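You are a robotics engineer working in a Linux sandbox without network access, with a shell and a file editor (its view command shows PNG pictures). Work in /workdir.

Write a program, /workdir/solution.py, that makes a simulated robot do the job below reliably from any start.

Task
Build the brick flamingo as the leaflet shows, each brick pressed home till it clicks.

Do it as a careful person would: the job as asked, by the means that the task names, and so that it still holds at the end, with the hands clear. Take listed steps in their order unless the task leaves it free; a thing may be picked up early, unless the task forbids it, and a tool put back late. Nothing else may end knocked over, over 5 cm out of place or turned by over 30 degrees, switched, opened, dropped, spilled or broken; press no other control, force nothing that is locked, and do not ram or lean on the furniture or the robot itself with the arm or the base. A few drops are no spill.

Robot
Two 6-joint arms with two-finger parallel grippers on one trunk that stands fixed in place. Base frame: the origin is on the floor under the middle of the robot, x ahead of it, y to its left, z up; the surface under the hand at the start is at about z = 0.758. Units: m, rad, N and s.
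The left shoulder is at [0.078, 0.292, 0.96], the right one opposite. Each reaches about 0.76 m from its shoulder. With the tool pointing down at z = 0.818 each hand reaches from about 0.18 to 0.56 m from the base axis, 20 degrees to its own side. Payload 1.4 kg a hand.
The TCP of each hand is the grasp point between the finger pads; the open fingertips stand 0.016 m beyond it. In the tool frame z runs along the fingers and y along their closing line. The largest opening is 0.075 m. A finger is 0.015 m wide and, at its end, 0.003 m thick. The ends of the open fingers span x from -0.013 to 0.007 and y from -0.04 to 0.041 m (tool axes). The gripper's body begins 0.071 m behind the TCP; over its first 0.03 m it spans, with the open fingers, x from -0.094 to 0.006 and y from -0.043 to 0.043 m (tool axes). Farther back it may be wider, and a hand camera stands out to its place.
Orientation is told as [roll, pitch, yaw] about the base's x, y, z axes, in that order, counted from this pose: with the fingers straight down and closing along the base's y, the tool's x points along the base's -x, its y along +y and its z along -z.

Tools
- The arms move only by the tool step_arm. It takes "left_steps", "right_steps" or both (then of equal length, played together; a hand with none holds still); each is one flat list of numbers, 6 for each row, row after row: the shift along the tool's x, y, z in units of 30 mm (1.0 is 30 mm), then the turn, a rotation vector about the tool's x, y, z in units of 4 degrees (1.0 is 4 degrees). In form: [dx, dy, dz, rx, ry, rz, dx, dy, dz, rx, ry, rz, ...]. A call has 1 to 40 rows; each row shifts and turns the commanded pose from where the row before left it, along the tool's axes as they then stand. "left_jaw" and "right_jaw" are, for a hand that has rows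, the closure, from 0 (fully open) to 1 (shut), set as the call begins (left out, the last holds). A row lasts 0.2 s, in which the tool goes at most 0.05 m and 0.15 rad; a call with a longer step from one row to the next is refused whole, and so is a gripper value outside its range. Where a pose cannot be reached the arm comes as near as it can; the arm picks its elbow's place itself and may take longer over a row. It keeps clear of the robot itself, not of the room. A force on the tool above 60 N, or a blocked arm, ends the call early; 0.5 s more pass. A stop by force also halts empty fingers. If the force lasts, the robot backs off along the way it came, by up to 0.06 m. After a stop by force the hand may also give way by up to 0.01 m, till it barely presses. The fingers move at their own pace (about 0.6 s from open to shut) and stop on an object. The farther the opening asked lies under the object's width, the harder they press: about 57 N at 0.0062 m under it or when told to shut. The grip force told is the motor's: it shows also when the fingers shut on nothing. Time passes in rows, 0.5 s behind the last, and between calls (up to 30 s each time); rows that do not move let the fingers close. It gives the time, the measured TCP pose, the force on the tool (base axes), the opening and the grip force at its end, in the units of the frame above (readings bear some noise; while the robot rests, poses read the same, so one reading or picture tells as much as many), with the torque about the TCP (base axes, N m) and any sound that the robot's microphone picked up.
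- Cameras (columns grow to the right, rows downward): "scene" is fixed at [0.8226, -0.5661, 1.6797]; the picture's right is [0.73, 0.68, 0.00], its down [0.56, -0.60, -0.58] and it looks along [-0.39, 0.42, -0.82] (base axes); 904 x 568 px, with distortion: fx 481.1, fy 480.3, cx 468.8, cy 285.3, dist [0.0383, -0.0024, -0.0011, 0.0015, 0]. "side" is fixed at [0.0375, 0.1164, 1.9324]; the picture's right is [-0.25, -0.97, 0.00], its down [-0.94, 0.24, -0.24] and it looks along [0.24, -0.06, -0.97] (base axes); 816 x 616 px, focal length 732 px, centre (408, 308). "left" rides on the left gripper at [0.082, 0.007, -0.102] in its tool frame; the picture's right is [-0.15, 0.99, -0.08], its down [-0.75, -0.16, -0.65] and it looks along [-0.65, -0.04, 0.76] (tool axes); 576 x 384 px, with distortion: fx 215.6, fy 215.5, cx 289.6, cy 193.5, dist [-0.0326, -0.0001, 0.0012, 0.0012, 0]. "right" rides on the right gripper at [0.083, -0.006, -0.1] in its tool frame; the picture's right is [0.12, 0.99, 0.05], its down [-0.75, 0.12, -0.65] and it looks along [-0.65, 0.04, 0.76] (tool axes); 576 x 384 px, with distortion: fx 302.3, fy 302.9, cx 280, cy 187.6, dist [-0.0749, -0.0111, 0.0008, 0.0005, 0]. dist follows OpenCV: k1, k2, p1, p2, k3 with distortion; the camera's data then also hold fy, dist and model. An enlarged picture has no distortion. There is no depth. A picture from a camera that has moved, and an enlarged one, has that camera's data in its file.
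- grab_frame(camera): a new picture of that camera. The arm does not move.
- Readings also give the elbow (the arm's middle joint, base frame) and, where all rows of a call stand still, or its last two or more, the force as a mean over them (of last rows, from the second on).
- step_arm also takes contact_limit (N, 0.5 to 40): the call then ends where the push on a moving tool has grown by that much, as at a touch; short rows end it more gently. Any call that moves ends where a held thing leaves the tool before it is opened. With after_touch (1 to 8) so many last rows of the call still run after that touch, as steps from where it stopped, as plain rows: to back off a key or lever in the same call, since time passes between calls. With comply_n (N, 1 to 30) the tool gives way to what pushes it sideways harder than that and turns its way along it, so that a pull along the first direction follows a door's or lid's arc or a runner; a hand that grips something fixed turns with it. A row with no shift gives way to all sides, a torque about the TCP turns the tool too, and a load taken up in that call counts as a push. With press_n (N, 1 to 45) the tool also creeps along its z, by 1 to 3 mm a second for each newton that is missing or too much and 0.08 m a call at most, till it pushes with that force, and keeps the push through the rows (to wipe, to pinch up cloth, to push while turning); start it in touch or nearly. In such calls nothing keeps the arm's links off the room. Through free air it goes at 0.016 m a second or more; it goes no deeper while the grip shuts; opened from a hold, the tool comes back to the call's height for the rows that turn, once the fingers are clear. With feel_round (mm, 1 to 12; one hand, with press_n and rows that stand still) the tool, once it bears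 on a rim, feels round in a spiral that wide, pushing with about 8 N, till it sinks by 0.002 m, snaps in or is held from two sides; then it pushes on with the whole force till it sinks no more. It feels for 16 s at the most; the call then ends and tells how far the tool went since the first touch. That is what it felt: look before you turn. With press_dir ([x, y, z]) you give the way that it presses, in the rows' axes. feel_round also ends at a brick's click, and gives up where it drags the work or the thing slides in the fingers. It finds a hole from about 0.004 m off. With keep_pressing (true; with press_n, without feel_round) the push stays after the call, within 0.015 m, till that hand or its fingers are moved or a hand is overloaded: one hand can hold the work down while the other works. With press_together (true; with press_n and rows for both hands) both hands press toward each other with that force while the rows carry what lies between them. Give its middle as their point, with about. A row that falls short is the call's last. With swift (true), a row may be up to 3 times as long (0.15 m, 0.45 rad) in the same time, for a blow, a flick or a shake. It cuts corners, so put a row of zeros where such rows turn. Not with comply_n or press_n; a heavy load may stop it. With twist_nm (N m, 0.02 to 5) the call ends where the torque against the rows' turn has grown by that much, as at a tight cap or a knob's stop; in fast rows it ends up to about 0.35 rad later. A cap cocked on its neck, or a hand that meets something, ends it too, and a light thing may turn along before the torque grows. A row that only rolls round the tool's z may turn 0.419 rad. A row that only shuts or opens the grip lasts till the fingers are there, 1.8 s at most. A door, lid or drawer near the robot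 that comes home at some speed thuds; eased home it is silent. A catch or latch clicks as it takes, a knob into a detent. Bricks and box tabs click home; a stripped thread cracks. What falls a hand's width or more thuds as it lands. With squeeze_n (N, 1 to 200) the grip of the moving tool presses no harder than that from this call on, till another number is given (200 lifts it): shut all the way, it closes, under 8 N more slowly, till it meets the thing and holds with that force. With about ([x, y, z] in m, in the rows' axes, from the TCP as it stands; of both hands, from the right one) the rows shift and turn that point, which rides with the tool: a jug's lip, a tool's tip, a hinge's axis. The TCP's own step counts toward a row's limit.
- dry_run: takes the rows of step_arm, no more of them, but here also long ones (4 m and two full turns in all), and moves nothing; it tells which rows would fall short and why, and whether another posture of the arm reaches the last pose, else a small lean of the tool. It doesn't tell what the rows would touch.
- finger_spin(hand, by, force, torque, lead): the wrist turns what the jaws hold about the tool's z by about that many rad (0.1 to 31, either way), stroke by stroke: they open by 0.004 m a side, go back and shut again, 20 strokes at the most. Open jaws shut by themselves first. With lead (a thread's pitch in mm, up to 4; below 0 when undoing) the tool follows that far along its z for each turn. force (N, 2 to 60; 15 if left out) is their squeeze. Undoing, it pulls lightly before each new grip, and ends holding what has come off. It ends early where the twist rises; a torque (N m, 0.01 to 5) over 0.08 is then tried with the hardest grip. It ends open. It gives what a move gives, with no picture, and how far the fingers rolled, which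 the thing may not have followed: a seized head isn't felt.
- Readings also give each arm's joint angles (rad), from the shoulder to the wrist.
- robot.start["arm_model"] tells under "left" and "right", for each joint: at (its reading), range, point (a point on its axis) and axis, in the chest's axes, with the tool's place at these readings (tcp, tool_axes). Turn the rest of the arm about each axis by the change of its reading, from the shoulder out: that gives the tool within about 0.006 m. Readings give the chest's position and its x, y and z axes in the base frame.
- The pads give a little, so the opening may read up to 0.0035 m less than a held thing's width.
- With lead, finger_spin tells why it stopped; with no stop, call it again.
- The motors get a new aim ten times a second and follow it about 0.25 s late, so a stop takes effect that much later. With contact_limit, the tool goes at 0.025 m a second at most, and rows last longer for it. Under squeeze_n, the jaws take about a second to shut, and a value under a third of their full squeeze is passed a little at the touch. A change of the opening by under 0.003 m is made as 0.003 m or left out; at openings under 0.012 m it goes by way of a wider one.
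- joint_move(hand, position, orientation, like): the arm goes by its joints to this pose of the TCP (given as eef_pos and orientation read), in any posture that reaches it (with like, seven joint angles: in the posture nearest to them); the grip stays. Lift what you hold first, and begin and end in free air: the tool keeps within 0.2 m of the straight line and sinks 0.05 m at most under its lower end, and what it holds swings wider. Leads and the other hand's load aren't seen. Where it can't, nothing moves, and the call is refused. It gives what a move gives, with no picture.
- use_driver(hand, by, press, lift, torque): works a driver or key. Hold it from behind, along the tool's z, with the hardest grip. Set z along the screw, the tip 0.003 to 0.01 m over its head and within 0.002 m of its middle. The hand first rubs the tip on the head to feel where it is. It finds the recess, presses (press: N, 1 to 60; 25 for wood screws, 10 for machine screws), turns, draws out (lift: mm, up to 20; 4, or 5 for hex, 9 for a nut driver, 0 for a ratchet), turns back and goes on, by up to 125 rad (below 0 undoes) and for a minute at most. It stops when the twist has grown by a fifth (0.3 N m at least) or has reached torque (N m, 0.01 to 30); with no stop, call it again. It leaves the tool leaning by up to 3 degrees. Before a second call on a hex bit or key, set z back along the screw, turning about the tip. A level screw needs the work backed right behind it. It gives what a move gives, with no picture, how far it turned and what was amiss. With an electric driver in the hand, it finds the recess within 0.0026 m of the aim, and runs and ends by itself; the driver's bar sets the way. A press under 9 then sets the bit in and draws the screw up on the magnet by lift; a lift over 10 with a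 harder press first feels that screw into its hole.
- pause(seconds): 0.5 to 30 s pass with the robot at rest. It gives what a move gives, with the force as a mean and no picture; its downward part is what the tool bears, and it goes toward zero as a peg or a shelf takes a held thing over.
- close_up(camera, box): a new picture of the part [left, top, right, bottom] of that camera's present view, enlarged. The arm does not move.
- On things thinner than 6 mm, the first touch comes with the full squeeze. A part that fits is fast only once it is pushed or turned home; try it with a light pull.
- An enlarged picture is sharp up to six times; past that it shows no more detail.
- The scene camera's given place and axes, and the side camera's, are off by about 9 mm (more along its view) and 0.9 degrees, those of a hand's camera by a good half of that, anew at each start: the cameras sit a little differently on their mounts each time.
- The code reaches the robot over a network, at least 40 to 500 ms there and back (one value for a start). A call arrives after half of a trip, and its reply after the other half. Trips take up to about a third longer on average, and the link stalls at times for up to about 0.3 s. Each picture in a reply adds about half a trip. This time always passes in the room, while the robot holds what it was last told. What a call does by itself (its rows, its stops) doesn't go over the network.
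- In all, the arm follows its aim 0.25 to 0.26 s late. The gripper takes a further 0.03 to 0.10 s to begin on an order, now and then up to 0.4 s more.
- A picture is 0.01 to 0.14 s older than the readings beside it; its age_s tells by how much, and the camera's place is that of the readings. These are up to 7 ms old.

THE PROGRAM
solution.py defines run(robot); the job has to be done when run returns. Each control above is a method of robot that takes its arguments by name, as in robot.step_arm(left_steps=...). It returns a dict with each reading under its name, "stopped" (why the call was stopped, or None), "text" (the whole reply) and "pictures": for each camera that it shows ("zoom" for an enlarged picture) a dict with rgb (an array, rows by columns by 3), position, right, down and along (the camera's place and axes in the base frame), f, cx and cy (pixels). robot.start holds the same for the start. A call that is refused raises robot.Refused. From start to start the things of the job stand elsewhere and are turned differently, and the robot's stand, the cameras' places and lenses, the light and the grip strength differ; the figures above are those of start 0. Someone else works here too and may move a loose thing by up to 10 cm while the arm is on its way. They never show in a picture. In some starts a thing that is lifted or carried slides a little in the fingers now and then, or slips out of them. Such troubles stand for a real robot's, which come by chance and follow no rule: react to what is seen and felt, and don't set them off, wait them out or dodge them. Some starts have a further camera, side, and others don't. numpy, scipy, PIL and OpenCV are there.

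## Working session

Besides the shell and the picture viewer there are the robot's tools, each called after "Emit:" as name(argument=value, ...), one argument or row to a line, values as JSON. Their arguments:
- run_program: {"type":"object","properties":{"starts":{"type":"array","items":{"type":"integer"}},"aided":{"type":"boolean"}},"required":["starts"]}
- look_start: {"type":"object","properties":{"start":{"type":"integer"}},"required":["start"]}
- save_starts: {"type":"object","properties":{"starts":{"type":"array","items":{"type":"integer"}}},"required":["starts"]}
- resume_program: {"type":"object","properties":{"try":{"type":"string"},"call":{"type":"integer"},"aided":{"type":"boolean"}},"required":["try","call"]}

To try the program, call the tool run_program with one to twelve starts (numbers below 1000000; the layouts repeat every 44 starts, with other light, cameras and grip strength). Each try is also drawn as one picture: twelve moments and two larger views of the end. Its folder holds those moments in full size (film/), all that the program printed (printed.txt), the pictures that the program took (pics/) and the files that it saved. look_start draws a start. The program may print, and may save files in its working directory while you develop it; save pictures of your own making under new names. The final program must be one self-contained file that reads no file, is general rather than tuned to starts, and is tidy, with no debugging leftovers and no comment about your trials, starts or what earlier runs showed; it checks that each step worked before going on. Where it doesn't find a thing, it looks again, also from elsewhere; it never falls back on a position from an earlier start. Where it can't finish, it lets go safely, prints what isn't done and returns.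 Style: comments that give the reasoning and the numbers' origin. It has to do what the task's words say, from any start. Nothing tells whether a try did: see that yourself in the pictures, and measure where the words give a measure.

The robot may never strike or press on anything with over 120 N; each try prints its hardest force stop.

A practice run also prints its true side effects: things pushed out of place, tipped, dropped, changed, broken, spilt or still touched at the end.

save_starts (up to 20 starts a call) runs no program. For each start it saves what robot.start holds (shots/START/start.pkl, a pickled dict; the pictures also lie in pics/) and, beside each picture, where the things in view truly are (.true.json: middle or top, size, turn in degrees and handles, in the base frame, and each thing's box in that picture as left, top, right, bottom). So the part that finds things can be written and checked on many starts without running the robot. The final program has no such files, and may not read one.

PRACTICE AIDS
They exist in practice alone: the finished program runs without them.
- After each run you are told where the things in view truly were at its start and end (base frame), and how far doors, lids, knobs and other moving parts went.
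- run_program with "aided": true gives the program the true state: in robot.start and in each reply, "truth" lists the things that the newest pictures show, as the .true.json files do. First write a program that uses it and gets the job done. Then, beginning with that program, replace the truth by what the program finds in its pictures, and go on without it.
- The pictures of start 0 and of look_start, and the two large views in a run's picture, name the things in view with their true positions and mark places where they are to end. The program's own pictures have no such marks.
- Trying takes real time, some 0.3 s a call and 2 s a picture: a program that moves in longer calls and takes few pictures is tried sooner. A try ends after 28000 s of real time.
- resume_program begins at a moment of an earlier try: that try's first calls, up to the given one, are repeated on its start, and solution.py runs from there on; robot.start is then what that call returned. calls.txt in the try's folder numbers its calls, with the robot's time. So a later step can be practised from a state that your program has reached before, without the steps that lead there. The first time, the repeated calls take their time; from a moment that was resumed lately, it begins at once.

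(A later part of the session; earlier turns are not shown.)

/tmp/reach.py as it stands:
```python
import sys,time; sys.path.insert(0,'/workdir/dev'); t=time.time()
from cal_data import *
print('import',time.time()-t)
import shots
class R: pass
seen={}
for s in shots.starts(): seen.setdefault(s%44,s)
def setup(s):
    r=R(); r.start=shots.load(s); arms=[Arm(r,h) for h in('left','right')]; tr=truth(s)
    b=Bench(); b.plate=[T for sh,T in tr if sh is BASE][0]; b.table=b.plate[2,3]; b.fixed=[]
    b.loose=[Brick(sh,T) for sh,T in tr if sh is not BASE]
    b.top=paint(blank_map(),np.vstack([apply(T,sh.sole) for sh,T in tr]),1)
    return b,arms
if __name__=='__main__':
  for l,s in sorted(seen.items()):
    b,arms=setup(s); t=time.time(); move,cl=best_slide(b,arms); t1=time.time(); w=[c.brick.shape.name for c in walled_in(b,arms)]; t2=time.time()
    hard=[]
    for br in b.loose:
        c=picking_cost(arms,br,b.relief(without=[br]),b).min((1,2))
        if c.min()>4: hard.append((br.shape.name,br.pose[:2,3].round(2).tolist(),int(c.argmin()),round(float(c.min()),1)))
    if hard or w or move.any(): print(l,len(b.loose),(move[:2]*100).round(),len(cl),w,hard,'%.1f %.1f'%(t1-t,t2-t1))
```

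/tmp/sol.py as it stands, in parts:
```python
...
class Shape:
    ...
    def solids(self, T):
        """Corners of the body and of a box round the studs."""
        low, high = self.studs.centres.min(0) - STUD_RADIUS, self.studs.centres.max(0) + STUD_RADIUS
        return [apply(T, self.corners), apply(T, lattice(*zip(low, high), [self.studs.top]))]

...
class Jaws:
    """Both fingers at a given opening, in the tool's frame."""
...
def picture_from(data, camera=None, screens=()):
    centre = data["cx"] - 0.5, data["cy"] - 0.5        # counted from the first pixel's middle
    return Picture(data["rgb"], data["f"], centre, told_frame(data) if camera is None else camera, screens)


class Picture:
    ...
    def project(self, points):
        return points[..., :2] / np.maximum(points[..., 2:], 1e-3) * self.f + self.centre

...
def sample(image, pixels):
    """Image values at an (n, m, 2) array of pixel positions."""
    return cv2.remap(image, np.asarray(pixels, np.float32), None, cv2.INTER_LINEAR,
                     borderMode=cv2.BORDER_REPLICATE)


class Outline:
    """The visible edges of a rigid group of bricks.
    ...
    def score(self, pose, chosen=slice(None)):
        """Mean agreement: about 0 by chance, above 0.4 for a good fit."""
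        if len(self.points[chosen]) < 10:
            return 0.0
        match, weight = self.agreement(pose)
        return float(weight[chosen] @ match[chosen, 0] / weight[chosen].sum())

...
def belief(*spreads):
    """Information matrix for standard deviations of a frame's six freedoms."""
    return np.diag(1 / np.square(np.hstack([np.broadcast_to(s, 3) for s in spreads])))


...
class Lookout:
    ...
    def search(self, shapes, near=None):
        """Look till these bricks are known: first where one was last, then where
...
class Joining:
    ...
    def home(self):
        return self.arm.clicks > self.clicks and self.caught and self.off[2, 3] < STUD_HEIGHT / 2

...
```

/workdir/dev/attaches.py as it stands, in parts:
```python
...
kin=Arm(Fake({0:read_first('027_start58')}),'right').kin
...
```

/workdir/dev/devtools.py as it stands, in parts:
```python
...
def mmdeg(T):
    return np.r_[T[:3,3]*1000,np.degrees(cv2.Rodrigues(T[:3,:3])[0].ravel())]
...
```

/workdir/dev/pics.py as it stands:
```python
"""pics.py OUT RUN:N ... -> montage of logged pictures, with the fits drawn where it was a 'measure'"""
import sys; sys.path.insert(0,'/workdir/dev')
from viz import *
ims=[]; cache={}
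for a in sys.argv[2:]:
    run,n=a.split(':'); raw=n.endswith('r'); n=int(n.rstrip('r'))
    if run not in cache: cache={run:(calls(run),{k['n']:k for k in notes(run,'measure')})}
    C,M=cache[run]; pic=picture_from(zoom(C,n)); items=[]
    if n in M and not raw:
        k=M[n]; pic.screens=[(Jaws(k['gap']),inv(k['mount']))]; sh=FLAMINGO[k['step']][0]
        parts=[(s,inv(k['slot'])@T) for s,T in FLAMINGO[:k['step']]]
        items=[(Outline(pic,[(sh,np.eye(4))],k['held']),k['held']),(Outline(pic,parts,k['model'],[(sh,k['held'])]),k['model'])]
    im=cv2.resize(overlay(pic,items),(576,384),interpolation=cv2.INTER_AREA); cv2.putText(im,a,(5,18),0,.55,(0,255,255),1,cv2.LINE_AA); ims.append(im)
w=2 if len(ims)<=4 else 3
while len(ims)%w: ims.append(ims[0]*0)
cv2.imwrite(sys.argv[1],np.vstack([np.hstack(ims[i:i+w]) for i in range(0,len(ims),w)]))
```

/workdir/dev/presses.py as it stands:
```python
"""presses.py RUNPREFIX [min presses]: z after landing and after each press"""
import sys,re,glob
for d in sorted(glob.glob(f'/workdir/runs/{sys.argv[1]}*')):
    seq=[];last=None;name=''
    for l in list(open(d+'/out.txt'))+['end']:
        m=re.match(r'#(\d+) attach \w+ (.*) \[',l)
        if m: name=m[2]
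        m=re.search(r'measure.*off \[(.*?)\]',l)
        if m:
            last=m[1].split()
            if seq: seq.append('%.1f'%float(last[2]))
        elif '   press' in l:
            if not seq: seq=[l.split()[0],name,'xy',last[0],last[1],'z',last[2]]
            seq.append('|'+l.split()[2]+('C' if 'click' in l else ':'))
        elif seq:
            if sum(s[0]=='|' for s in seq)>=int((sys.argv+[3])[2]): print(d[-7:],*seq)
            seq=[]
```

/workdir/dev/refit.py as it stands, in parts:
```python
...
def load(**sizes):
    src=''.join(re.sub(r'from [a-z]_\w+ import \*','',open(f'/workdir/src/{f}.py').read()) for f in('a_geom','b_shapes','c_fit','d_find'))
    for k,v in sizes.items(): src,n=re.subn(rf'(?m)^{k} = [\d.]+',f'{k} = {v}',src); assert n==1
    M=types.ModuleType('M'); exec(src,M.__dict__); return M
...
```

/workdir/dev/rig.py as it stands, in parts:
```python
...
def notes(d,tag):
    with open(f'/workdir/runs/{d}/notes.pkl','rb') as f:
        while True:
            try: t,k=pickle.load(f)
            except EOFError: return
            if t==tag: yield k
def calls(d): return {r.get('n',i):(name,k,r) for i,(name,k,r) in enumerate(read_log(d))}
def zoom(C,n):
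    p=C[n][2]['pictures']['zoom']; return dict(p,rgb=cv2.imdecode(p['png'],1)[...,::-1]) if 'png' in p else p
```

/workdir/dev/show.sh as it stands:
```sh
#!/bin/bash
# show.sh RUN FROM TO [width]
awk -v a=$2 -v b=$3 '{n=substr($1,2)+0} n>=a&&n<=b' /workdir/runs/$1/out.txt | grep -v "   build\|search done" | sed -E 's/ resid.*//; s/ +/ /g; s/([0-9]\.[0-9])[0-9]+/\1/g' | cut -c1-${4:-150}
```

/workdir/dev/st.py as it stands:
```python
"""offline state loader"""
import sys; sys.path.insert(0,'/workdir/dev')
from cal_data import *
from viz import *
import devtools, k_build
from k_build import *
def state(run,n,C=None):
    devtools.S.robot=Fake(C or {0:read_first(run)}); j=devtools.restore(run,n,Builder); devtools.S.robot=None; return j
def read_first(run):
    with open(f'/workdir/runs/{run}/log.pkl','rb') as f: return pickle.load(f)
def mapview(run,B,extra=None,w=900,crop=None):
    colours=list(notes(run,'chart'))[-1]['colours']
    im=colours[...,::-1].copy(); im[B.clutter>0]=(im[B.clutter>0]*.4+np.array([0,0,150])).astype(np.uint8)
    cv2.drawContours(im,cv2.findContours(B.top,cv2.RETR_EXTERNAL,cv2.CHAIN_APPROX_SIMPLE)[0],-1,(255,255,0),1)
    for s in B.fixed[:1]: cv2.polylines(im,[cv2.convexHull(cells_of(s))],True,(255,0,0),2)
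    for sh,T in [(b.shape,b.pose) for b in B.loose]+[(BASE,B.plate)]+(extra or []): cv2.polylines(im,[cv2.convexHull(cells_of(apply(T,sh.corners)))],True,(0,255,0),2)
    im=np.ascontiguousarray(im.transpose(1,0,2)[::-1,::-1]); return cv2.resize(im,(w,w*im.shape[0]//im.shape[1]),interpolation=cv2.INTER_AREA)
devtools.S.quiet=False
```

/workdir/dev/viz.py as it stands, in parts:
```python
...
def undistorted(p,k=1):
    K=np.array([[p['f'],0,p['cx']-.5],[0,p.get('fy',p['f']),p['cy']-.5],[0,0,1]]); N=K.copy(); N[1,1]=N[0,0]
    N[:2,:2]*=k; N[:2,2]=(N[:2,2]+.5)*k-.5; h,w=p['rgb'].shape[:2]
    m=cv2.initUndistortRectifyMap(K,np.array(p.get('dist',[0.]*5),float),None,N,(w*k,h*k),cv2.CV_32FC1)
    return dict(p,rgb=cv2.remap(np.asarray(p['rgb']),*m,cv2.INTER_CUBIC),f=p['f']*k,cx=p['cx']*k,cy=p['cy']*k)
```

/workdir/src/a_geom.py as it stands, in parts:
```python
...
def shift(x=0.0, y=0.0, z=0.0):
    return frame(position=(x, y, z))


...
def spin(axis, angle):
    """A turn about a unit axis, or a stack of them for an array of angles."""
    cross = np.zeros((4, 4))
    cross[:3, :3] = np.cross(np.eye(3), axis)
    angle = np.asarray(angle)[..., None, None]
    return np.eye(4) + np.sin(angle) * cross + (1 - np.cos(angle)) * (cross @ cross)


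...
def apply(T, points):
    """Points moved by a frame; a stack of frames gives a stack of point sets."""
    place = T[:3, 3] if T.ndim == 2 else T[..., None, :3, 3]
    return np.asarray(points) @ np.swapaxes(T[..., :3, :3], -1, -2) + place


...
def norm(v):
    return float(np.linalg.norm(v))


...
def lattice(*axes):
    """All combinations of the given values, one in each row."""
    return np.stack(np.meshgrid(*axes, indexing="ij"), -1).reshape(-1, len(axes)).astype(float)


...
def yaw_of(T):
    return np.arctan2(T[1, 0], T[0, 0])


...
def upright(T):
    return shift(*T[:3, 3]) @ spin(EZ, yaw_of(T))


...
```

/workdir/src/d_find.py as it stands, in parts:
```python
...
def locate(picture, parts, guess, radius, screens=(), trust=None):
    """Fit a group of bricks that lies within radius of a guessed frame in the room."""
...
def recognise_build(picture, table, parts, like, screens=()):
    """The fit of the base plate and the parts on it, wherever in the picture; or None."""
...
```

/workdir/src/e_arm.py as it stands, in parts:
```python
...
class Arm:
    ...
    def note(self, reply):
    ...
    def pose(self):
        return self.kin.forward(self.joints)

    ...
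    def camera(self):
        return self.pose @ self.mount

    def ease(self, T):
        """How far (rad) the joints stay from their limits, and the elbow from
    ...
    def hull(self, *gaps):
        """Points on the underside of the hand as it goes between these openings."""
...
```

```bash
cd /workdir && cat > dev/heard.py <<'E'
import sys,re,glob; sys.path.insert(0,'/workdir/dev')
from rig import *
for d in sorted(glob.glob(f'/workdir/runs/{sys.argv[1]}*')):
    b=[int(n) for n in re.findall(r'#(\d+) BUILT',open(d+'/out.txt').read())]
    print(d[-7:],*[f"{sum(x<n for x in b)+1}"+('' if r['heard']=='click' else f"({n}:{r['heard']})") for n,(name,k,r) in calls(d.split('/')[-1]).items() if r.get('heard')])
E
python3 dev/heard.py 027; dev/show.sh 027_start33 370 378 130; dev/show.sh 027_start33 645 660 130 | grep -A1 press;  dev/show.sh 027_start33 690 698 130; ls runs/027_start33 | head -20
```

```text
start16 1 2 3 4 5(299:click, pop) 5 6 7 8 9 10 11 12 13 14 15(657:pop) 15 15(675:click, click)
start17 1 2 3 4 5 6 7 8 9 10 11 12 13 14(746:pop, click) 15(807:click, click)
start18 1 2 3 4 5 6 7 8 9 10 11 12 13 14 15
start20 1 2 3 4 5 6 7 8 9 10 11 12 13 14 15
start21 1 2 3 4 5 6 7 8 9 10 11 12 13 14 15
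start32 1 2 3 4 5 6 7(548:pop) 7 8 9(635:click, click, pop, click) 10(677:pop) 10 11 11 12 12 13
start33 1 2 3 4 5 6(374:pop, click) 6 7(437:click, pop, click) 8 9 10 11 12 13 14(694:pop, click) 14(696:pop, click, click) 15
_start4 1 2 3 4
start57 1 2 3 4 5 6 7 8 9 10 11 12 13 14 15
start58 1 2 3 4 5 6 7 8 9 10 11 12 13 14 15
_start6 1 2 3 4 5 6 7 8 9 10 11(482:click, pop, click, pop, click, pop, click) 12 13 14 15
_start8 1 1(157:pop)
#370 landed
#371 measure 0.8 0.7 off [0.6 0.2 4.6 0.1 -0.1 -0.2] slip [-0.0 -0.0 0.0] place [-0.2 -0.3 -0.4 0.0] F 3.1
#372 press 12 
#373 measure 0.8 0.7 off [0.6 0.1 4.4 0.1 0.1 -0.3] slip [0.0 0.0 0.0] place [0.3 0.5 0.5 -0.0] F 2.5
#374 press 26 click
#375 measure 0.8 0.7 off [-0.1 0.0 3.1 0.4 0.2 -0.4] slip [0.0 0.0 0.0] place [-1.0 1.5 -0.0 0.1] F 2.4
#376 press 40 click
#377 measure 0.8 0.7 off [-0.2 0.2 0.3 -0.1 -0.0 -0.0] slip [-0.0 -0.0 0.0] place [0.8 -1.6 0.3 -0.2] F 2.9
#646 press 12 click
#647 measure 0.7 0.7 off [-0.3 -0.1 0.0 -0.6 -0.2 0.1] slip [-0.0 0.1 0.0] place [0.2 -0.2 0.0 -0.3] F 0.2
#690 landed
#691 measure 0.7 0.7 off [-0.4 -0.9 3.5 0.3 -0.3 0.0] slip [-0.0 0.0 0.0] place [0.3 0.0 -0.3 0.0] F 0.2
#692 press 12 
#693 measure 0.7 0.7 off [-0.3 -0.9 3.4 0.3 -0.3 0.0] slip [0.0 -0.0 0.0] place [0.1 0.0 0.1 -0.0] F 4.3
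#694 press 26 click
#695 measure 0.7 0.7 off [-0.3 -0.8 3.4 0.6 -0.4 0.2] slip [-0.0 0.0 -0.0] place [-0.0 0.4 -0.2 -0.0] F 2.8
#696 press 40 click
#697 measure 0.7 0.7 off [-0.4 0.1 -0.8 0.7 -0.8 0.0] slip [-0.2 0.2 0.0] place [0.3 -0.9 0.2 0.1] F 1.5
calls.txt
film
film.png
log.pkl
notes.pkl
out.txt
pics
printed.txt
solution.py
```

```bash
cd /workdir && cat > /tmp/a.py <<'E'
import sys,re,glob; sys.path.insert(0,'/workdir/dev')
from rig import *
for s,spans in ((16,[(297,304),(654,680)]),(17,[(742,750),(804,810)]),(32,[(546,556),(632,640),(674,684),(700,770)]),(33,[(432,441)]),(6,[(480,486)])):
    C=calls(f'027_start{s}'); L={}
    for l in open(f'/workdir/runs/027_start{s}/out.txt'):
        if re.search('measure|press|landed|BUILT|attach',l): L.setdefault(int(l.split()[0][1:]),[]).append(re.sub(r'(\d\.\d)\d+',r'\1',re.sub(r'measure.*off|slip.*place|F .*','',' '.join(l.split()[1:]))))
    for a,b in spans:
        print('--',s)
        for n in range(a,b):
            if n in C and (b-a<30 or any(C.get(m,(0,0,{}))[2].get('heard') for m in (n-1,n,n+1))) and (n in L or C[n][2].get('heard')): print(n,*L.get(n,[]),'<<%s>>'%C[n][2]['heard'] if C[n][2].get('heard') else '')
E
python3 /tmp/a.py
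```

```text
-- 16
297 press 12 
298  [-0.0 0.2 0.7 0.1 -0.0 -0.1]  [-0.1 -0.3 0.5 -0.0]  
299 press 26 click <<click, pop>>
300  [-0.0 0.2 0.6 0.0 0.0 -0.2]  [-0.3 0.1 0.2 0.0]  
302 <<click>>
303 BUILT 5 
-- 16
657 <<pop>>
663 attach left pink 2x2 plate [-0.3 0.6 -0.4 -0.5 0.1 0.3] lean 20.1 
666  [-1.7 -0.2 33 -0.2 -0.8 0.0]  [2.4 -0.8 -1.2 0.0]  
667 <<click>>
668  [0.8 -0.4 4.9 -0.0 -0.1 -0.0]  [-2.5 1.9 1.1 -0.1]  
670  [2.9 -1.9 4.7 -0.0 -0.3 0.0]  [-0.7 -0.0 -0.0 0.0]  
672  [0.5 0.1 4.2 -0.1 0.4 0.1]  [0.1 -0.1 0.2 0.0]  
673 landed 
674  [0.5 0.1 3.9 -0.1 0.4 0.1]  [-0.0 -0.0 -0.5 0.0]  
675 press 12 click <<click, click>>
676  [0.8 0.0 0.6 -0.3 0.0 -0.0]  [0.8 -0.2 -0.0 -0.0]  
679 BUILT 15 
-- 17
742 landed 
743  [-0.1 0.1 3.9 0.0 0.2 0.1]  [-0.4 -0.0 -0.1 0.1]  
744 press 12 
745  [0.0 -0.1 2.3 0.1 0.1 0.1]  [-0.2 0.3 0.3 0.0]  
746 press 26 click <<pop, click>>
747  [0.0 -0.2 -0.1 0.0 -0.5 0.2]  [0.6 -0.5 -0.1 0.0]  
-- 17
804  [0.1 0.4 3.5 0.1 -0.0 -0.5]  [-0.0 -0.1 -0.5 -0.0]  
805 press 12 
806  [0.1 0.4 2.7 -0.0 -0.0 -0.7]  [-0.5 -0.1 -0.1 0.0]  
807 press 26 click <<click, click>>
808  [0.0 0.0 -0.1 -0.2 -0.0 -0.7]  [0.5 0.1 0.2 0.1]  
-- 32
547  [1.6 -0.7 3.7 -0.5 -0.2 -0.1]  [0.7 -1.1 -0.4 -0.1]  
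548 <<pop>>
549  [-0.7 -1.0 4.1 -0.5 0.3 0.2]  [-0.0 -0.0 -0.1 0.0]  
551  [-0.2 -1.2 3.9 -0.4 -0.2 -0.0]  [-0.0 0.0 0.2 -0.0]  
553  [-2.0 0.0 4.1 0.0 0.3 -0.1]  [-0.1 -0.1 0.1 0.0]  
555  [-0.6 0.9 4.1 0.0 0.1 0.0]  [0.0 -0.0 0.1 -0.1]  
-- 32
632  [-0.3 -0.3 4.6 0.5 -0.3 -0.2]  [0.0 0.2 0.2 0.0]  
633 landed 
634  [-0.3 -0.2 4.3 0.2 -0.1 -0.1]  [0.0 0.3 -0.9 -0.0]  
635 press 12 click <<click, click, pop, click>>
636  [-0.2 -0.2 0.2 0.5 0.2 -0.1]  [0.1 0.2 -0.1 -0.0]  
639 BUILT 9 
-- 32
674  [9.1 -0.7 36 0.4 1.8 -0.1]  [-1.2 1.1 0.0 0.1]  
676  [9.6 -3.4 5.2 -0.8 -1.1 -0.5]  [-0.0 0.3 -0.1 -0.0]  
677 <<pop>>
678  [-0.0 0.0 3.5 -0.1 0.4 0.0]  [-0.0 -0.1 0.3 0.0]  
679 press 12 click <<click>>
680  [-0.0 0.0 0.5 0.3 0.3 -0.3]  [-0.4 -0.8 -0.1 0.0]  
683 BUILT 10 
-- 32
721  [-0.0 1.9 4.7 0.9 -0.4 0.1]  [-0.0 -0.2 0.7 -0.2]  
722 <<click>>
723  [-0.2 0.6 4.9 -0.2 0.0 -0.0]  [-0.0 -0.4 -0.2 0.1]  
725  [-0.5 0.2 3.3 0.3 -0.2 -0.1]  [0.2 1.1 0.5 -0.0]  
726 press 12 click <<click>>
727  [-0.6 0.5 0.5 -0.4 -0.1 -0.1]  [0.1 -0.3 -0.9 0.0]  
-- 33
432  [-0.1 -0.3 2.8 -0.2 0.4 -0.1]  [-0.3 0.2 -0.6 0.1]  
433 press 12 
434  [-0.2 -0.2 -0.1 -0.3 0.4 -0.2]  [-0.1 0.2 0.6 0.0]  
435 press 26 
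436  [-0.1 -0.3 -0.2 -0.3 0.5 -0.3]  [-0.0 0.1 0.3 0.1]  
437 <<click, pop, click>>
438 press 40 click 
439  [-0.1 -0.3 -0.2 -0.3 0.6 -0.5]  [-0.0 -0.5 -0.4 -0.1]  
-- 6
480 press 26 
481  [0.1 0.1 0.1 -0.2 0.1 0.0]  [1.3 0.1 0.3 -0.1]  
482 <<click, pop, click, pop, click, pop, click>>
483 press 40 click 
484  [0.2 -0.0 0.0 -0.4 -0.0 -0.0]  [-0.0 -0.4 -0.2 0.0]  
```

```bash
cd /workdir && dev/show.sh 027_start16 644 664 150 | grep -v state; sed -n 650,661p runs/027_start16/calls.txt | paste -sd' '; cat > /tmp/a.py <<'E'
import sys; sys.path.insert(0,'/workdir/dev')
from st import *
n=[k['n'] for k in notes('027_start16','state')][-1]
j=state('027_start16',n); B=j.bench
cv2.imwrite('/tmp/a.png',mapview('027_start16',B,extra=[(s,B.plate@T) for s,T in B.built[-3:]],w=1000))
E
python3 /tmp/a.py
```

```text
#644 measure 0.9 0.9 off [-0.0 -0.2 7.0 -0.3 0.2 -0.2] slip [-0.0 -0.0 -0.0] place [-0.2 0.1 0.4 0.0] F 1
#644 hover 2 miss 0.4 [-0.2 0.2 4.1 -0.0 0.1 -0.2]
#645 landed
#646 measure 0.9 0.9 off [-0.0 -0.3 5.4 -0.3 0.2 -0.2] slip [0.0 0.0 -0.0] place [-0.3 0.2 -0.7 0.0] F 0.4
#647 press 12 click
#648 measure 0.7 0.8 off [0.1 -0.0 -0.4 0.1 0.2 -0.1] slip [0.0 0.0 0.0] place [0.0 0.2 0.1 -0.1] F 1.8
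#651 BUILT 14
#651 slide plan 0.4 [0.0 0.0 0.0] 0.4 5.2 0
#651 plan (2.8)
#651 pick left pink 2x2 plate [546 308 762] lean [20] twist 0 pad [0.0 0.0 12] [-0.0 0.8 -0.1 -0.9 0.1 0.5]
#653 again pink 2x2 plate 0.9 True [0.9 0.0 1.9] 0.6 ((pink 2x2 plate 132)) 132
#655 down 0.8 [-0.8 -3.1 -1.3] [0.1 1.5 3.7]
#658 settled [0.3 0.9 -0.6]
#661 hold 0.8 [0.7 -0.0 0.6 -0.6 -0.1 -0.1] 30.8
#661 deliver [inf 1.9 inf inf] inf
#663 attach left pink 2x2 plate [-0.3 0.6 -0.4 -0.5 0.1 0.3] lean 20.1
650 1335.9 s step_arm 651 1338.1 s step_arm 652 1342.0 s step_arm 653 1342.4 s close_up 654 1345.4 s step_arm 655 1345.8 s close_up 656 1347.2 s step_arm 657 1348.3 s step_arm 658 1349.4 s step_arm 659 1350.7 s step_arm 660 1352.6 s step_arm 661 1353.0 s close_up
```

View /tmp/a.png

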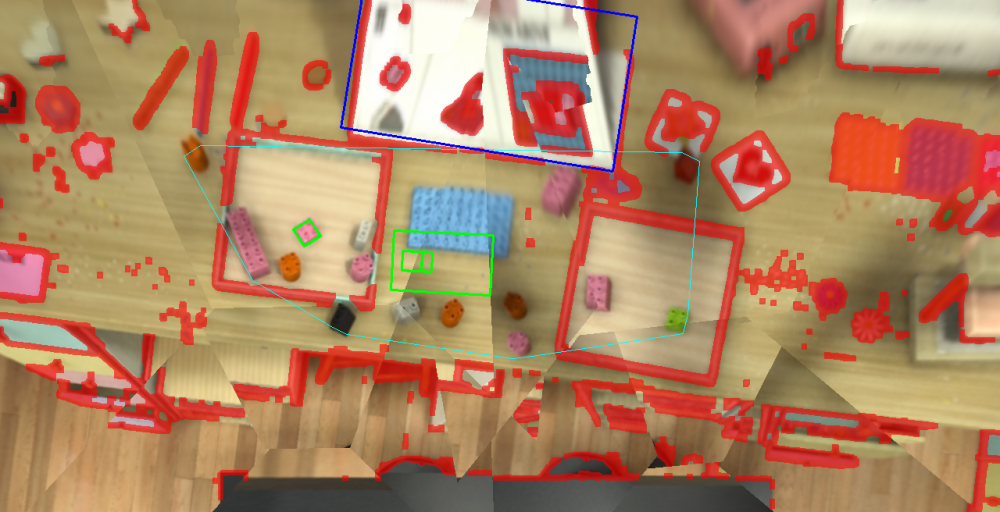

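```bash
cd /workdir && cat > /tmp/a.py <<'E'
import sys; sys.path.insert(0,'/workdir/dev')
from st import *
C=calls('027_start16')
j=state('027_start16',651); B=j.bench; arm=j.arms[0]
P=np.vstack([np.vstack(s.solids(B.plate@T)) for s,T in B.built])
print(arm.kin.wrist_in_tool,arm.kin.points,arm.kin.home[:3,3],B.plate[:3,3],yaw_of(B.plate)/DEG)
for n in (652,654,656,657,658,659,660):
    arm.note(C[n][2]); H=arm.hull(arm.gap); d=np.linalg.norm(apply(arm.pose,H)[:,None]-P,axis=2); i,k=np.unravel_index(d.argmin(),d.shape)
    print(n,d.min().round(3),H[i],apply(inv(arm.pose),P[k]),arm.force,arm.pose[:3,3]*1000)
arm.note(C[662][2]); pic=picture_from(zoom(C,663),arm.camera); f=recognise_build(pic,B.table,B.built,B.plate); print(mmdeg(inv(B.plate)@pic.camera@f.pose))
E
python3 /tmp/a.py; ls runs/027_start16/film; cat runs/027_start16/printed.txt | head
```

```text
[-0.04 -0.   -0.17] [[0.06 0.3  0.92]
 [0.08 0.3  0.96]
 [0.08 0.3  1.23]
 [0.32 0.3  1.29]
 [0.36 0.3  1.21]
 [0.32 0.3  1.18]] [0.28 0.3  1.05] [0.5  0.09 0.76] 87.0668279309271
652 0.087 [ 0.1  -0.01 -0.1 ] [ 0.1 -0.1 -0.1] [10.2 -1.3 -1. ] [540.84 306.98 847.35]
654 0.085 [ 0.1  -0.01 -0.14] [ 0.09 -0.09 -0.13] [-0.4  1.1  2. ] [542.67 304.08 784.57]
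656 0.083 [ 0.1  -0.01 -0.14] [ 0.09 -0.09 -0.14] [0.1 0.8 2.1] [541.96 304.59 780.71]
657 0.084 [ 0.1  -0.01 -0.14] [ 0.09 -0.09 -0.14] [-3.6  0.9  2.6] [542.45 304.19 779.9 ]
658 0.083 [ 0.1  -0.01 -0.14] [ 0.09 -0.09 -0.14] [-5.   1.   0.6] [542.76 303.59 780.2 ]
659 0.084 [ 0.1  -0.01 -0.14] [ 0.09 -0.09 -0.14] [0.6 0.9 0.3] [542.86 304.29 780.6 ]
660 0.084 [ 0.1  -0.01 -0.1 ] [ 0.1  -0.09 -0.1 ] [ 0.6 -0.2 -2.9] [540.23 304.79 821.32]
   build ((0.876 0.822) (0.627 0.57))
[ 1.59 -1.7  -0.22 -0.13 -0.06  0.21]
00_0s.png
01_47s.png
02_110s.png
03_162s.png
04_227s.png
05_329s.png
06_509s.png
07_702s.png
08_867s.png
09_1014s.png
10_1260s.png
11_1399s.png
```

```bash
cd /workdir
cat > /tmp/a.py <<'E'
import sys; sys.path.insert(0,'/workdir/dev'); sys.path.insert(0,'/tmp')
from st import *
from reach import setup,shots
b,arms=setup(24)
for br in b.loose:
    r=[norm((br.pose[:3,3]-a.kin.base)[:2]) for a in arms]
    if min(r)>.62: print(br.shape.name,br.pose[:3,3],yaw_of(br.pose)/DEG,r)
arm=arms[0]; rs=np.arange(.5,.82,.005)
for gap in (0,.04,.075):
  for L in (50,56,62,68,74):
    T=shift(z=.022)@spin(EY,-L*DEG)@spin(EZ,np.pi/2)@FINGERS_DOWN
    tips=np.array([[0,s*(gap/2+.003),.016] for s in (1,-1)]); low=tips[apply(T,tips)[:,2].argmin()]; T=T@shift(*-low)
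    e=np.array([arm.ease(shift(*arm.kin.base[:2],b.table)@shift(r)@T) for r in rs])
    print(gap,L,rs[e>.02].max().round(3),apply(T,arm.hull(gap))[:,2].min().round(3),end=' | ')
  print()
st=shots.load(24); p=st['pictures'].get('side') or st['pictures']['scene']; pic=picture_from(undistorted(p,2))
P=lattice(np.arange(.92,.2,-.0015),np.arange(.75,-.75,-.0015),[b.table+.005]).reshape(-1,1000,3)
im=np.ascontiguousarray(sample(pic.rgb,pic.project(apply(inv(pic.camera),P)))[...,::-1]).astype(np.uint8)
uv=lambda x,y:(int((.75-y)/.0015),int((.92-x)/.0015))
for y in(.3,-.3): cv2.circle(im,uv(.06,y),int(.69/.0015),(0,255,0),1)
for br in b.loose: cv2.polylines(im,[cv2.convexHull(np.int32([uv(*c[:2]) for c in apply(br.pose,br.shape.corners)]))],True,(255,0,0),1)
cv2.imwrite('/tmp/a.png',im)
E
python3 /tmp/a.py
```

```text
import 6.008148193359375e-05
white slope [0.79 0.19 0.75] 57.0 [0.7408392605687147, 0.8785913782868575]
0 50 0.725 0.022 | 0 56 0.74 0.018 | 0 62 0.75 0.01 | 0 68 0.76 0.002 | 0 74 0.76 -0.006 | 
0.04 50 0.71 0.022 | 0.04 56 0.73 0.022 | 0.04 62 0.745 0.022 | 0.04 68 0.755 0.02 | 0.04 74 0.76 0.013 | 
0.075 50 0.7 0.022 | 0.075 56 0.72 0.022 | 0.075 62 0.735 0.022 | 0.075 68 0.75 0.02 | 0.075 74 0.76 0.013 | 
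```

View /tmp/a.png

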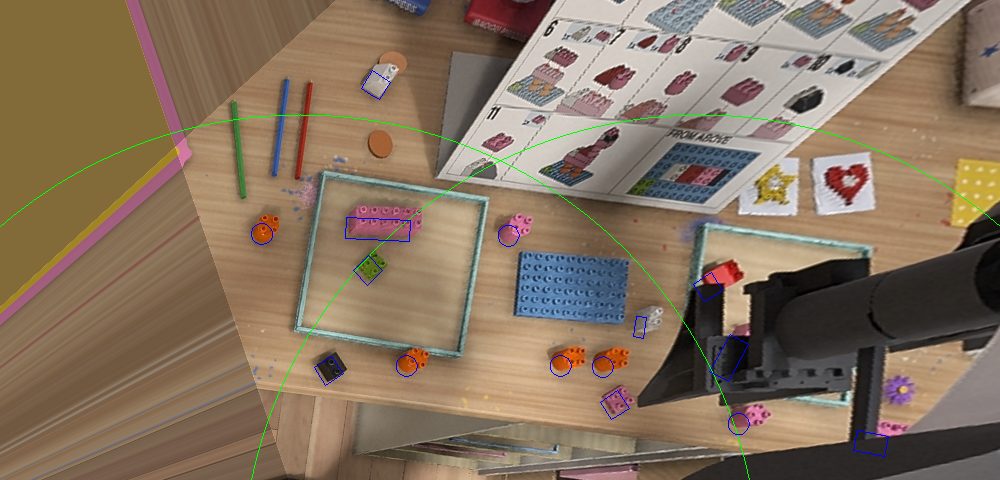

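```bash
cd /workdir && grep -a "slipped\|left the tool\|turned in\|not seen in" runs/0[12]*/out.txt | cut -c1-140; python3 - <<'E'
import re,glob
for f in sorted(glob.glob('/workdir/runs/02[2-7]*/out.txt')):
    prev=''
    for l in open(f):
        m=re.search(r'hold (\S+) \[(.*)\] (\S+)',l)
        if m:
            v=[float(x) for x in m[2].split()]
            first='settled' in prev
            if (max(map(abs,v[:3]))>(3.5 if first else 1.2) or max(map(abs,v[3:]))>(6 if first else 2.5)): print(f[14:-8],'first' if first else 'later',l.strip()[:90])
        prev=l
E
```

```text
runs/024_start3/out.txt:#234 INTERRUPTED the orange round brick is not seen in the fingers
runs/024_start3/out.txt:#236 INTERRUPTED the orange round brick is not seen in the fingers
runs/024_start3/out.txt:#238 INTERRUPTED the orange round brick is not seen in the fingers
runs/024_start3/out.txt:#240 INTERRUPTED the orange round brick is not seen in the fingers
runs/027_start20/out.txt:#285 INTERRUPTED the left arm stopped: stopped in row 2 (left hand): the held thing left the tool; the commanded po
026_start3 first #234    hold 0.65 [5.15 1.48 -4.20 0.91 -0.34 23] 30.7
027_start16 first #264    hold 0.975 [1.54 2.84 3.87 1.17 0.07 -1.13] 30.8
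027_start16 first #314    hold 0.887 [-1.81 -0.01 4.47 0.15 0.47 0.10] 30.8
027_start16 first #479    hold 0.988 [0.65 -3.74 -5.23 -17 -0.31 1.21] 29
027_start17 first #212    hold 0.715 [-0.19 -0.29 -3.58 -0.63 0.74 -0.65] 30.7
027_start17 first #301    hold 0.802 [-2.58 -3.16 3.88 -15 0.80 0.35] 33.2
027_start18 first #482    hold 1.04 [-0.89 0.11 4.05 0.37 0.09 -0.21] 31
027_start18 first #536    hold 0.804 [-1.60 -0.94 3.73 -0.31 -0.04 0.11] 30.6
027_start20 first #316    hold 0.884 [-0.73 -0.40 -1.17 -1.23 -7.45 -0.16] 24.3
027_start20 first #672    hold 0.654 [5.28 1.45 -0.60 -4.69 0.12 4.24] 33.6
027_start20 later #674    hold 0.939 [-0.02 -3.29 -2.44 -2.06 -0.05 -4.88] 31.7
027_start20 first #938    hold 0.978 [-1.48 0.33 0.93 -7.73 -0.32 -0.39] 28.2
027_start21 first #284    hold 0.822 [0.85 0.02 -4.07 -0.48 -1.25 0.73] 31
027_start21 first #489    hold 0.94 [-0.33 -2.82 -0.46 -14 0.23 0.42] 32.8
027_start21 later #696    hold 0.811 [-0.33 0.13 0.57 0.32 3.52 -0.24] 30.8
027_start32 later #305    hold 0.839 [0.42 0.13 -1.86 0.33 -3.06 -0.02] 30.7
027_start32 first #581    hold 0.825 [-0.29 0.80 4.49 0.85 -0.33 0.61] 63.2
027_start32 later #673    hold 0.888 [-0.22 0.06 1.64 -0.17 1.87 -0.01] 30.6
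027_start32 first #696    hold 0.731 [0.32 -0.80 0.07 0.77 0.80 7.54] 30.8
027_start33 first #339    hold 0.65 [-3.84 -4.22 0.11 -14 -0.43 -1.37] 32
027_start33 first #391    hold 0.812 [-0.29 -0.06 -6.45 -0.14 0.44 0.18] 30.6
027_start33 first #523    hold 0.959 [0.52 -0.08 3.90 -0.43 -0.24 0.10] 30.9
027_start33 first #552    hold 0.763 [-0.22 0.06 3.88 0.70 -0.08 0.37] 30.6
027_start33 first #596    hold 0.864 [2.68 -0.17 4.74 -0.47 -0.48 -0.24] 30.9
027_start33 first #661    hold 0.823 [2.81 -0.05 3.67 -0.17 -0.40 0.23] 30.6
027_start57 later #545    hold 0.848 [-0.56 -0.07 -1.94 -0.23 2.43 -0.29] 30.7
027_start57 first #570    hold 0.923 [1.24 0.53 -2.03 1.94 1.58 28] 33.8
027_start58 later #786    hold 0.882 [0.63 0.06 -1.28 0.16 1.36 0.12] 30.7
```

```bash
cd /workdir && dev/show.sh 027_start58 668 720 135 | grep -v "state" | head -40; dev/show.sh 027_start6 524 594 135 | grep -a -A1 "landed\|press" | grep -v "^--\|landed" | head -30
```

```text
#668 landed [-2.7 0.4 -0.1 -0.1 0.3 0.3]
#671 plan (2.3)
#671 pick left pink 2x3 brick [317 154 752] lean [10] twist 0 pad [-8.0 0.0 13] [-0.7 0.5 0.5 -1.0 0.1 -1.3]
#675 again pink 2x3 brick 0.0 False [-0.5 5.8 8.0] 2.6 () -148
#675 INTERRUPTED the pink 2x3 brick is no longer there
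#679 new pink 2x3 brick [374 189 750] 60.9 0
#679 plan (2.3)
#679 pick left pink 2x3 brick [374 189 750] lean [10] twist 0 pad [8.0 0.0 13] [-0.1 0.6 0.3 -0.9 -0.1 1.1]
#681 again pink 2x3 brick 0.8 True [1.0 -1.2 0.3] 0.4 ((pink 2x3 brick 190)) 190
#683 down 0.8 [-0.9 -2.0 -0.4] [-0.8 2.6 2.3]
#686 settled [0.2 -0.0 -0.8]
#689 hold 0.7 [1.3 0.0 1.0 0.1 0.6 -0.3] 30.9
#689 deliver [inf 1.6] inf
#691 attach left pink 2x3 brick [-0.5 0.6 -0.1 -0.5 0.1 -1.9] lean 9.3
#693 hold 0.8 [-0.0 -0.0 0.0 -0.2 -0.2 0.0] 30.9
#694 measure 0.8 0.7 off [1.1 -2.2 30 -0.5 -0.0 0.1] slip [-0.0 0.1 -0.0] place [-0.9 0.6 0.1 -0.0] F -0.3
#696 measure 0.8 0.7 off [-3.4 -1.6 9.8 0.4 -1.8 -0.1] slip [0.0 0.0 -0.0] place [4.1 0.3 -0.2 -0.0] F 1.8
#696 hover 0 miss 3.6 [-2.5 -2.4 4.2 -0.2 -2.1 -0.1]
#698 measure 0.8 0.8 off [-1.8 1.0 8.6 0.1 -0.6 0.0] slip [-0.0 -0.0 0.0] place [1.2 -0.0 0.4 0.0] F 0.8
#698 hover 1 miss 1.1 [-1.0 0.4 4.1 -0.4 -0.9 0.0]
#700 measure 0.8 0.7 off [13 -0.1 8.9 0.1 5.9 0.0] slip [-0.0 -0.0 -0.0] place [-12 -0.4 -1.1 -0.1] F 2.5
#700 hover 2 miss 13.2 [13 -0.8 4.2 -0.4 5.7 0.0]
#702 measure 0.8 0.8 off [-8.9 0.9 4.3 0.2 -2.8 0.1] slip [0.0 0.0 -0.0] place [6.0 0.0 0.3 0.0] F 2.3
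#702 hover 3 miss 8.8 [-8.6 1.1 4.3 0.2 -2.8 0.1]
#702 INTERRUPTED the pink 2x3 brick could not be lined up with its studs
#704 hold 0.8 [-0.0 0.0 -0.0 0.1 0.0 0.0] 30.9
#704 deliver [inf 4.7] 6.0
#706 attach left pink 2x3 brick [-0.5 0.6 -0.1 -0.5 0.1 -1.9] lean 9.5
#708 hold 0.8 [-0.0 0.0 0.0 0.0 0.0 0.0] 30.9
#709 measure 0.8 0.8 off [2.0 -2.2 30 -0.2 -0.2 0.4] slip [0.0 0.0 -0.2] place [0.1 0.8 -1.2 -0.5] F 1.3
#711 measure 0.8 0.7 off [-3.9 -0.6 9.4 -0.0 -2.5 -0.3] slip [0.0 0.0 0.0] place [5.6 -0.5 0.5 0.1] F 0.7
#711 hover 0 miss 3.6 [-3.1 -1.4 4.2 -0.7 -2.8 -0.4]
#713 measure 0.8 0.7 off [13 0.7 8.4 0.4 6.0 0.2] slip [-0.0 -0.0 0.0] place [-12 0.6 -1.3 -0.1] F 1.7
#713 hover 1 miss 13.6 [13 0.2 4.2 -0.0 5.8 0.1]
#715 measure 0.8 0.8 off [-7.4 -0.6 7.0 0.5 -2.9 -0.0] slip [0.0 0.0 -0.0] place [6.0 -0.1 0.4 -0.0] F 2.2
#715 hover 2 miss 7.0 [-6.9 -0.9 4.1 0.1 -3.1 -0.0]
#717 measure 0.8 0.8 off [-0.4 1.5 6.6 0.5 -0.1 0.0] slip [-0.0 -0.0 0.0] place [-0.0 0.0 0.3 0.0] F 1.9
#717 hover 3 miss 1.3 [-0.0 1.3 4.2 0.2 -0.2 0.0]
#719 measure 0.8 0.8 off [-1.3 -0.2 9.5 0.4 0.1 0.3] slip [0.0 0.0 0.0] place [0.2 -0.0 0.2 -0.0] F 1.8
#719 hover 4 miss 1.3 [-0.7 -1.0 4.1 -0.2 -0.1 0.2]
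#535 measure 0.9 0.6 off [0.6 0.0 4.7 0.0 -0.3 -0.1] slip [-0.0 -0.0 0.0] place [0.1 -0.0 -0.3 0.0] F 0.6
#536 press 12 
#537 measure 0.9 0.6 off [0.6 0.0 4.7 0.1 -0.5 -0.2] slip [0.0 0.0 0.0] place [0.0 0.0 -0.0 0.0] F 5.2
#538 press 26 
#539 measure 0.9 0.6 off [0.7 -0.0 4.7 0.0 -0.4 -0.2] slip [0.0 0.0 0.0] place [0.0 0.0 -0.1 0.0] F 4
#551 measure 0.9 0.7 off [0.1 -1.9 4.2 -0.3 -0.1 0.0] slip [0.0 0.0 0.0] place [-0.2 0.4 -0.1 0.0] F 1.5
#559 measure 0.9 0.7 off [-1.1 1.1 4.4 0.4 -0.2 0.4] slip [-0.0 -0.0 0.0] place [0.3 -0.5 -0.3 -0.0] F 3.9
#575 measure 0.9 0.6 off [-0.3 0.9 4.5 0.0 -0.4 0.1] slip [0.0 0.0 0.0] place [0.0 -0.1 -0.4 0.0] F -0.3
#576 press 12 
#577 measure 0.9 0.7 off [-0.3 0.9 4.4 -0.3 -0.4 0.0] slip [0.0 0.0 0.0] place [-0.1 0.0 0.1 0.1] F 6
#578 press 26 
#579 measure 0.9 0.6 off [-0.3 0.8 4.4 -0.5 -0.6 0.1] slip [-0.0 -0.0 0.0] place [0.3 -0.4 -0.1 -0.0] F 6.9
#589 measure 0.9 0.7 off [-0.2 -0.3 4.2 0.0 -0.4 -0.1] slip [-0.0 -0.0 0.0] place [-0.1 0.0 -0.1 -0.0] F 0.1
#590 press 12 click
#591 measure 0.8 0.7 off [-0.3 -0.2 0.2 -0.4 -0.2 -0.5] slip [0.0 0.0 -0.0] place [-0.1 -0.8 -0.1 0.3] F 0.9
```

```bash
cd /workdir && python3 dev/pics.py /tmp/a.png 027_start58:694 027_start58:696 027_start58:700 027_start58:702
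```

```text
(no output)
```

View /tmp/a.png

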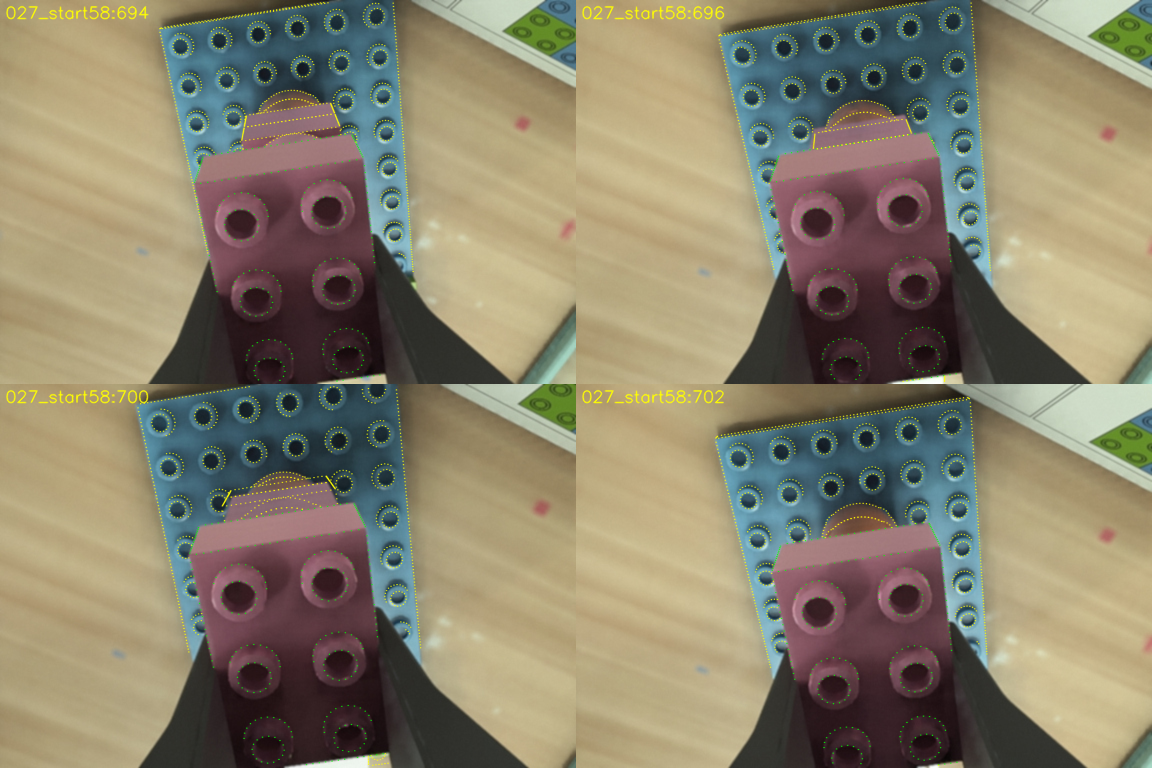

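```bash
cd /workdir && cat > /tmp/a.py <<'E'
import sys; sys.path.insert(0,'/workdir/dev')
from st import *
run='027_start58'; C=calls(run); M=[k for k in notes(run,'measure') if 694<=k['n']<=719]
for sd in (None,1,.3,.1):
    place=upright(M[0]['camera']@M[0]['model']); out=[]
    for k in M:
        pic=picture_from(zoom(C,k['n']),k['camera'],[(Jaws(k['gap']),inv(k['mount']))]); sh=FLAMINGO[k['step']][0]
        parts=[(s,inv(k['slot'])@T) for s,T in FLAMINGO[:k['step']]]
        f=locate(pic,parts,place,6*MM,[(sh,k['held'])],None if sd is None else belief(10*MM,np.array([sd,sd,5])*DEG))
        v=mmdeg(inv(upright(M[0]['camera']@M[0]['model']))@pic.camera@f.pose); out.append('%.2f %.1f %.1f'%(f.score,v[0],v[4])); place=upright(pic.camera@f.pose)
    print(sd,' | '.join(out), np.sqrt(np.diag(inv(f.information)))[3:]/DEG)
E
python3 /tmp/a.py
```

```text
None 0.77 0.0 -0.3 | 0.80 4.2 1.7 | 0.80 5.4 2.4 | 0.72 -6.2 -3.5 | 0.82 -0.2 -0.6 | 0.81 -0.1 -0.4 | 0.80 5.6 2.4 | 0.71 -6.1 -3.5 | 0.82 -0.0 -0.5 | 0.83 -0.1 -0.2 | 0.82 0.1 -0.4 [0.17 0.14 0.05]
1 0.77 0.0 -0.3 | 0.80 4.1 1.6 | 0.80 5.4 2.4 | 0.72 -6.1 -3.5 | 0.82 -0.1 -0.6 | 0.81 -0.1 -0.4 | 0.80 5.5 2.4 | 0.72 -6.0 -3.4 | 0.82 -0.0 -0.5 | 0.83 -0.1 -0.2 | 0.82 0.2 -0.4 [0.17 0.14 0.05]
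0.3 0.77 0.1 -0.3 | 0.80 3.9 1.5 | 0.79 5.0 2.1 | 0.81 0.3 -0.2 | 0.81 0.8 -0.1 | 0.81 -0.1 -0.4 | 0.78 4.8 2.0 | 0.82 0.3 -0.2 | 0.82 0.2 -0.3 | 0.83 -0.0 -0.2 | 0.82 0.3 -0.3 [0.17 0.14 0.05]
0.1 0.77 0.3 -0.2 | 0.80 0.7 -0.1 | 0.81 0.4 -0.1 | 0.81 0.6 -0.1 | 0.82 1.0 -0.0 | 0.80 0.2 -0.3 | 0.81 0.5 -0.1 | 0.81 0.5 -0.1 | 0.81 0.6 -0.1 | 0.83 0.2 -0.1 | 0.82 0.7 -0.1 [0.17 0.14 0.05]
```

```bash
cd /workdir && cat > /tmp/a.py <<'E'
import sys; sys.path.insert(0,'/workdir/dev')
from st import *
run='027_start'+sys.argv[1]; C=calls(run); M=list(notes(run,'measure'))
D=[]
for p,k in zip(M,M[1:]):
    if k['n']-p['n']>3: continue
    place=upright(p['camera']@p['model']@inv(p['slot']))@p['slot']
    pic=picture_from(zoom(C,k['n']),k['camera'],[(Jaws(k['gap']),inv(k['mount']))]); sh=FLAMINGO[k['step']][0]
    parts=[(s,inv(k['slot'])@T) for s,T in FLAMINGO[:k['step']]]; scr=[(sh,k['held'])]
    f0=locate(pic,parts,place,6*MM,scr,belief(10*MM,np.array([.1,.1,5])*DEG))
    f=Fit(pic,parts,f0.pose,scr,blur=1.5)
    old=Outline(pic,parts,k['model'],scr).score(k['model']); v=mmdeg(inv(k['model'])@f.pose); v0=mmdeg(inv(f0.pose)@f.pose); D.append(np.r_[v0,f.score-f0.score])
    if abs(v[:3]).max()>.4: print(run,k['n'],k['step'],'%.2f %.2f %.2f'%(old,f0.score,f.score),v,v0[[0,4]])
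print(run,len(D),np.std(D,0))
E
export OMP_NUM_THREADS=1 OPENBLAS_NUM_THREADS=1; nproc; for s in 58 6 21 33; do python3 /tmp/a.py $s > /tmp/o$s.txt & done; wait; cat /tmp/o{58,6,21,33}.txt
```

```text
1
027_start58 696 12 0.80 0.80 0.80 [-3.88 -0.57 -0.4   0.26 -1.97 -0.04] [-0.4  -0.21]
027_start58 698 12 0.80 0.81 0.81 [-5.47 -0.33 -0.75  0.14 -2.75 -0.01] [-0.52 -0.28]
027_start58 700 12 0.71 0.81 0.81 [ 6.48  0.1   0.29 -0.03  3.29  0.15] [-0.33 -0.18]
027_start58 711 12 0.80 0.81 0.81 [-5.45  0.32 -0.76 -0.16 -2.75 -0.09] [-0.44 -0.23]
027_start58 713 12 0.71 0.81 0.82 [ 6.4   0.17  0.4  -0.06  3.24  0.07] [-0.18 -0.1 ]
027_start58 180 [0.14 0.14 0.08 0.08 0.16 0.03 0.01]
027_start6 112 [0.03 0.06 0.04 0.07 0.07 0.02 0.  ]
027_start21 107 [0.05 0.12 0.07 0.09 0.08 0.03 0.  ]
027_start33 102 [0.13 0.1  0.13 0.12 0.19 0.03 0.01]
```

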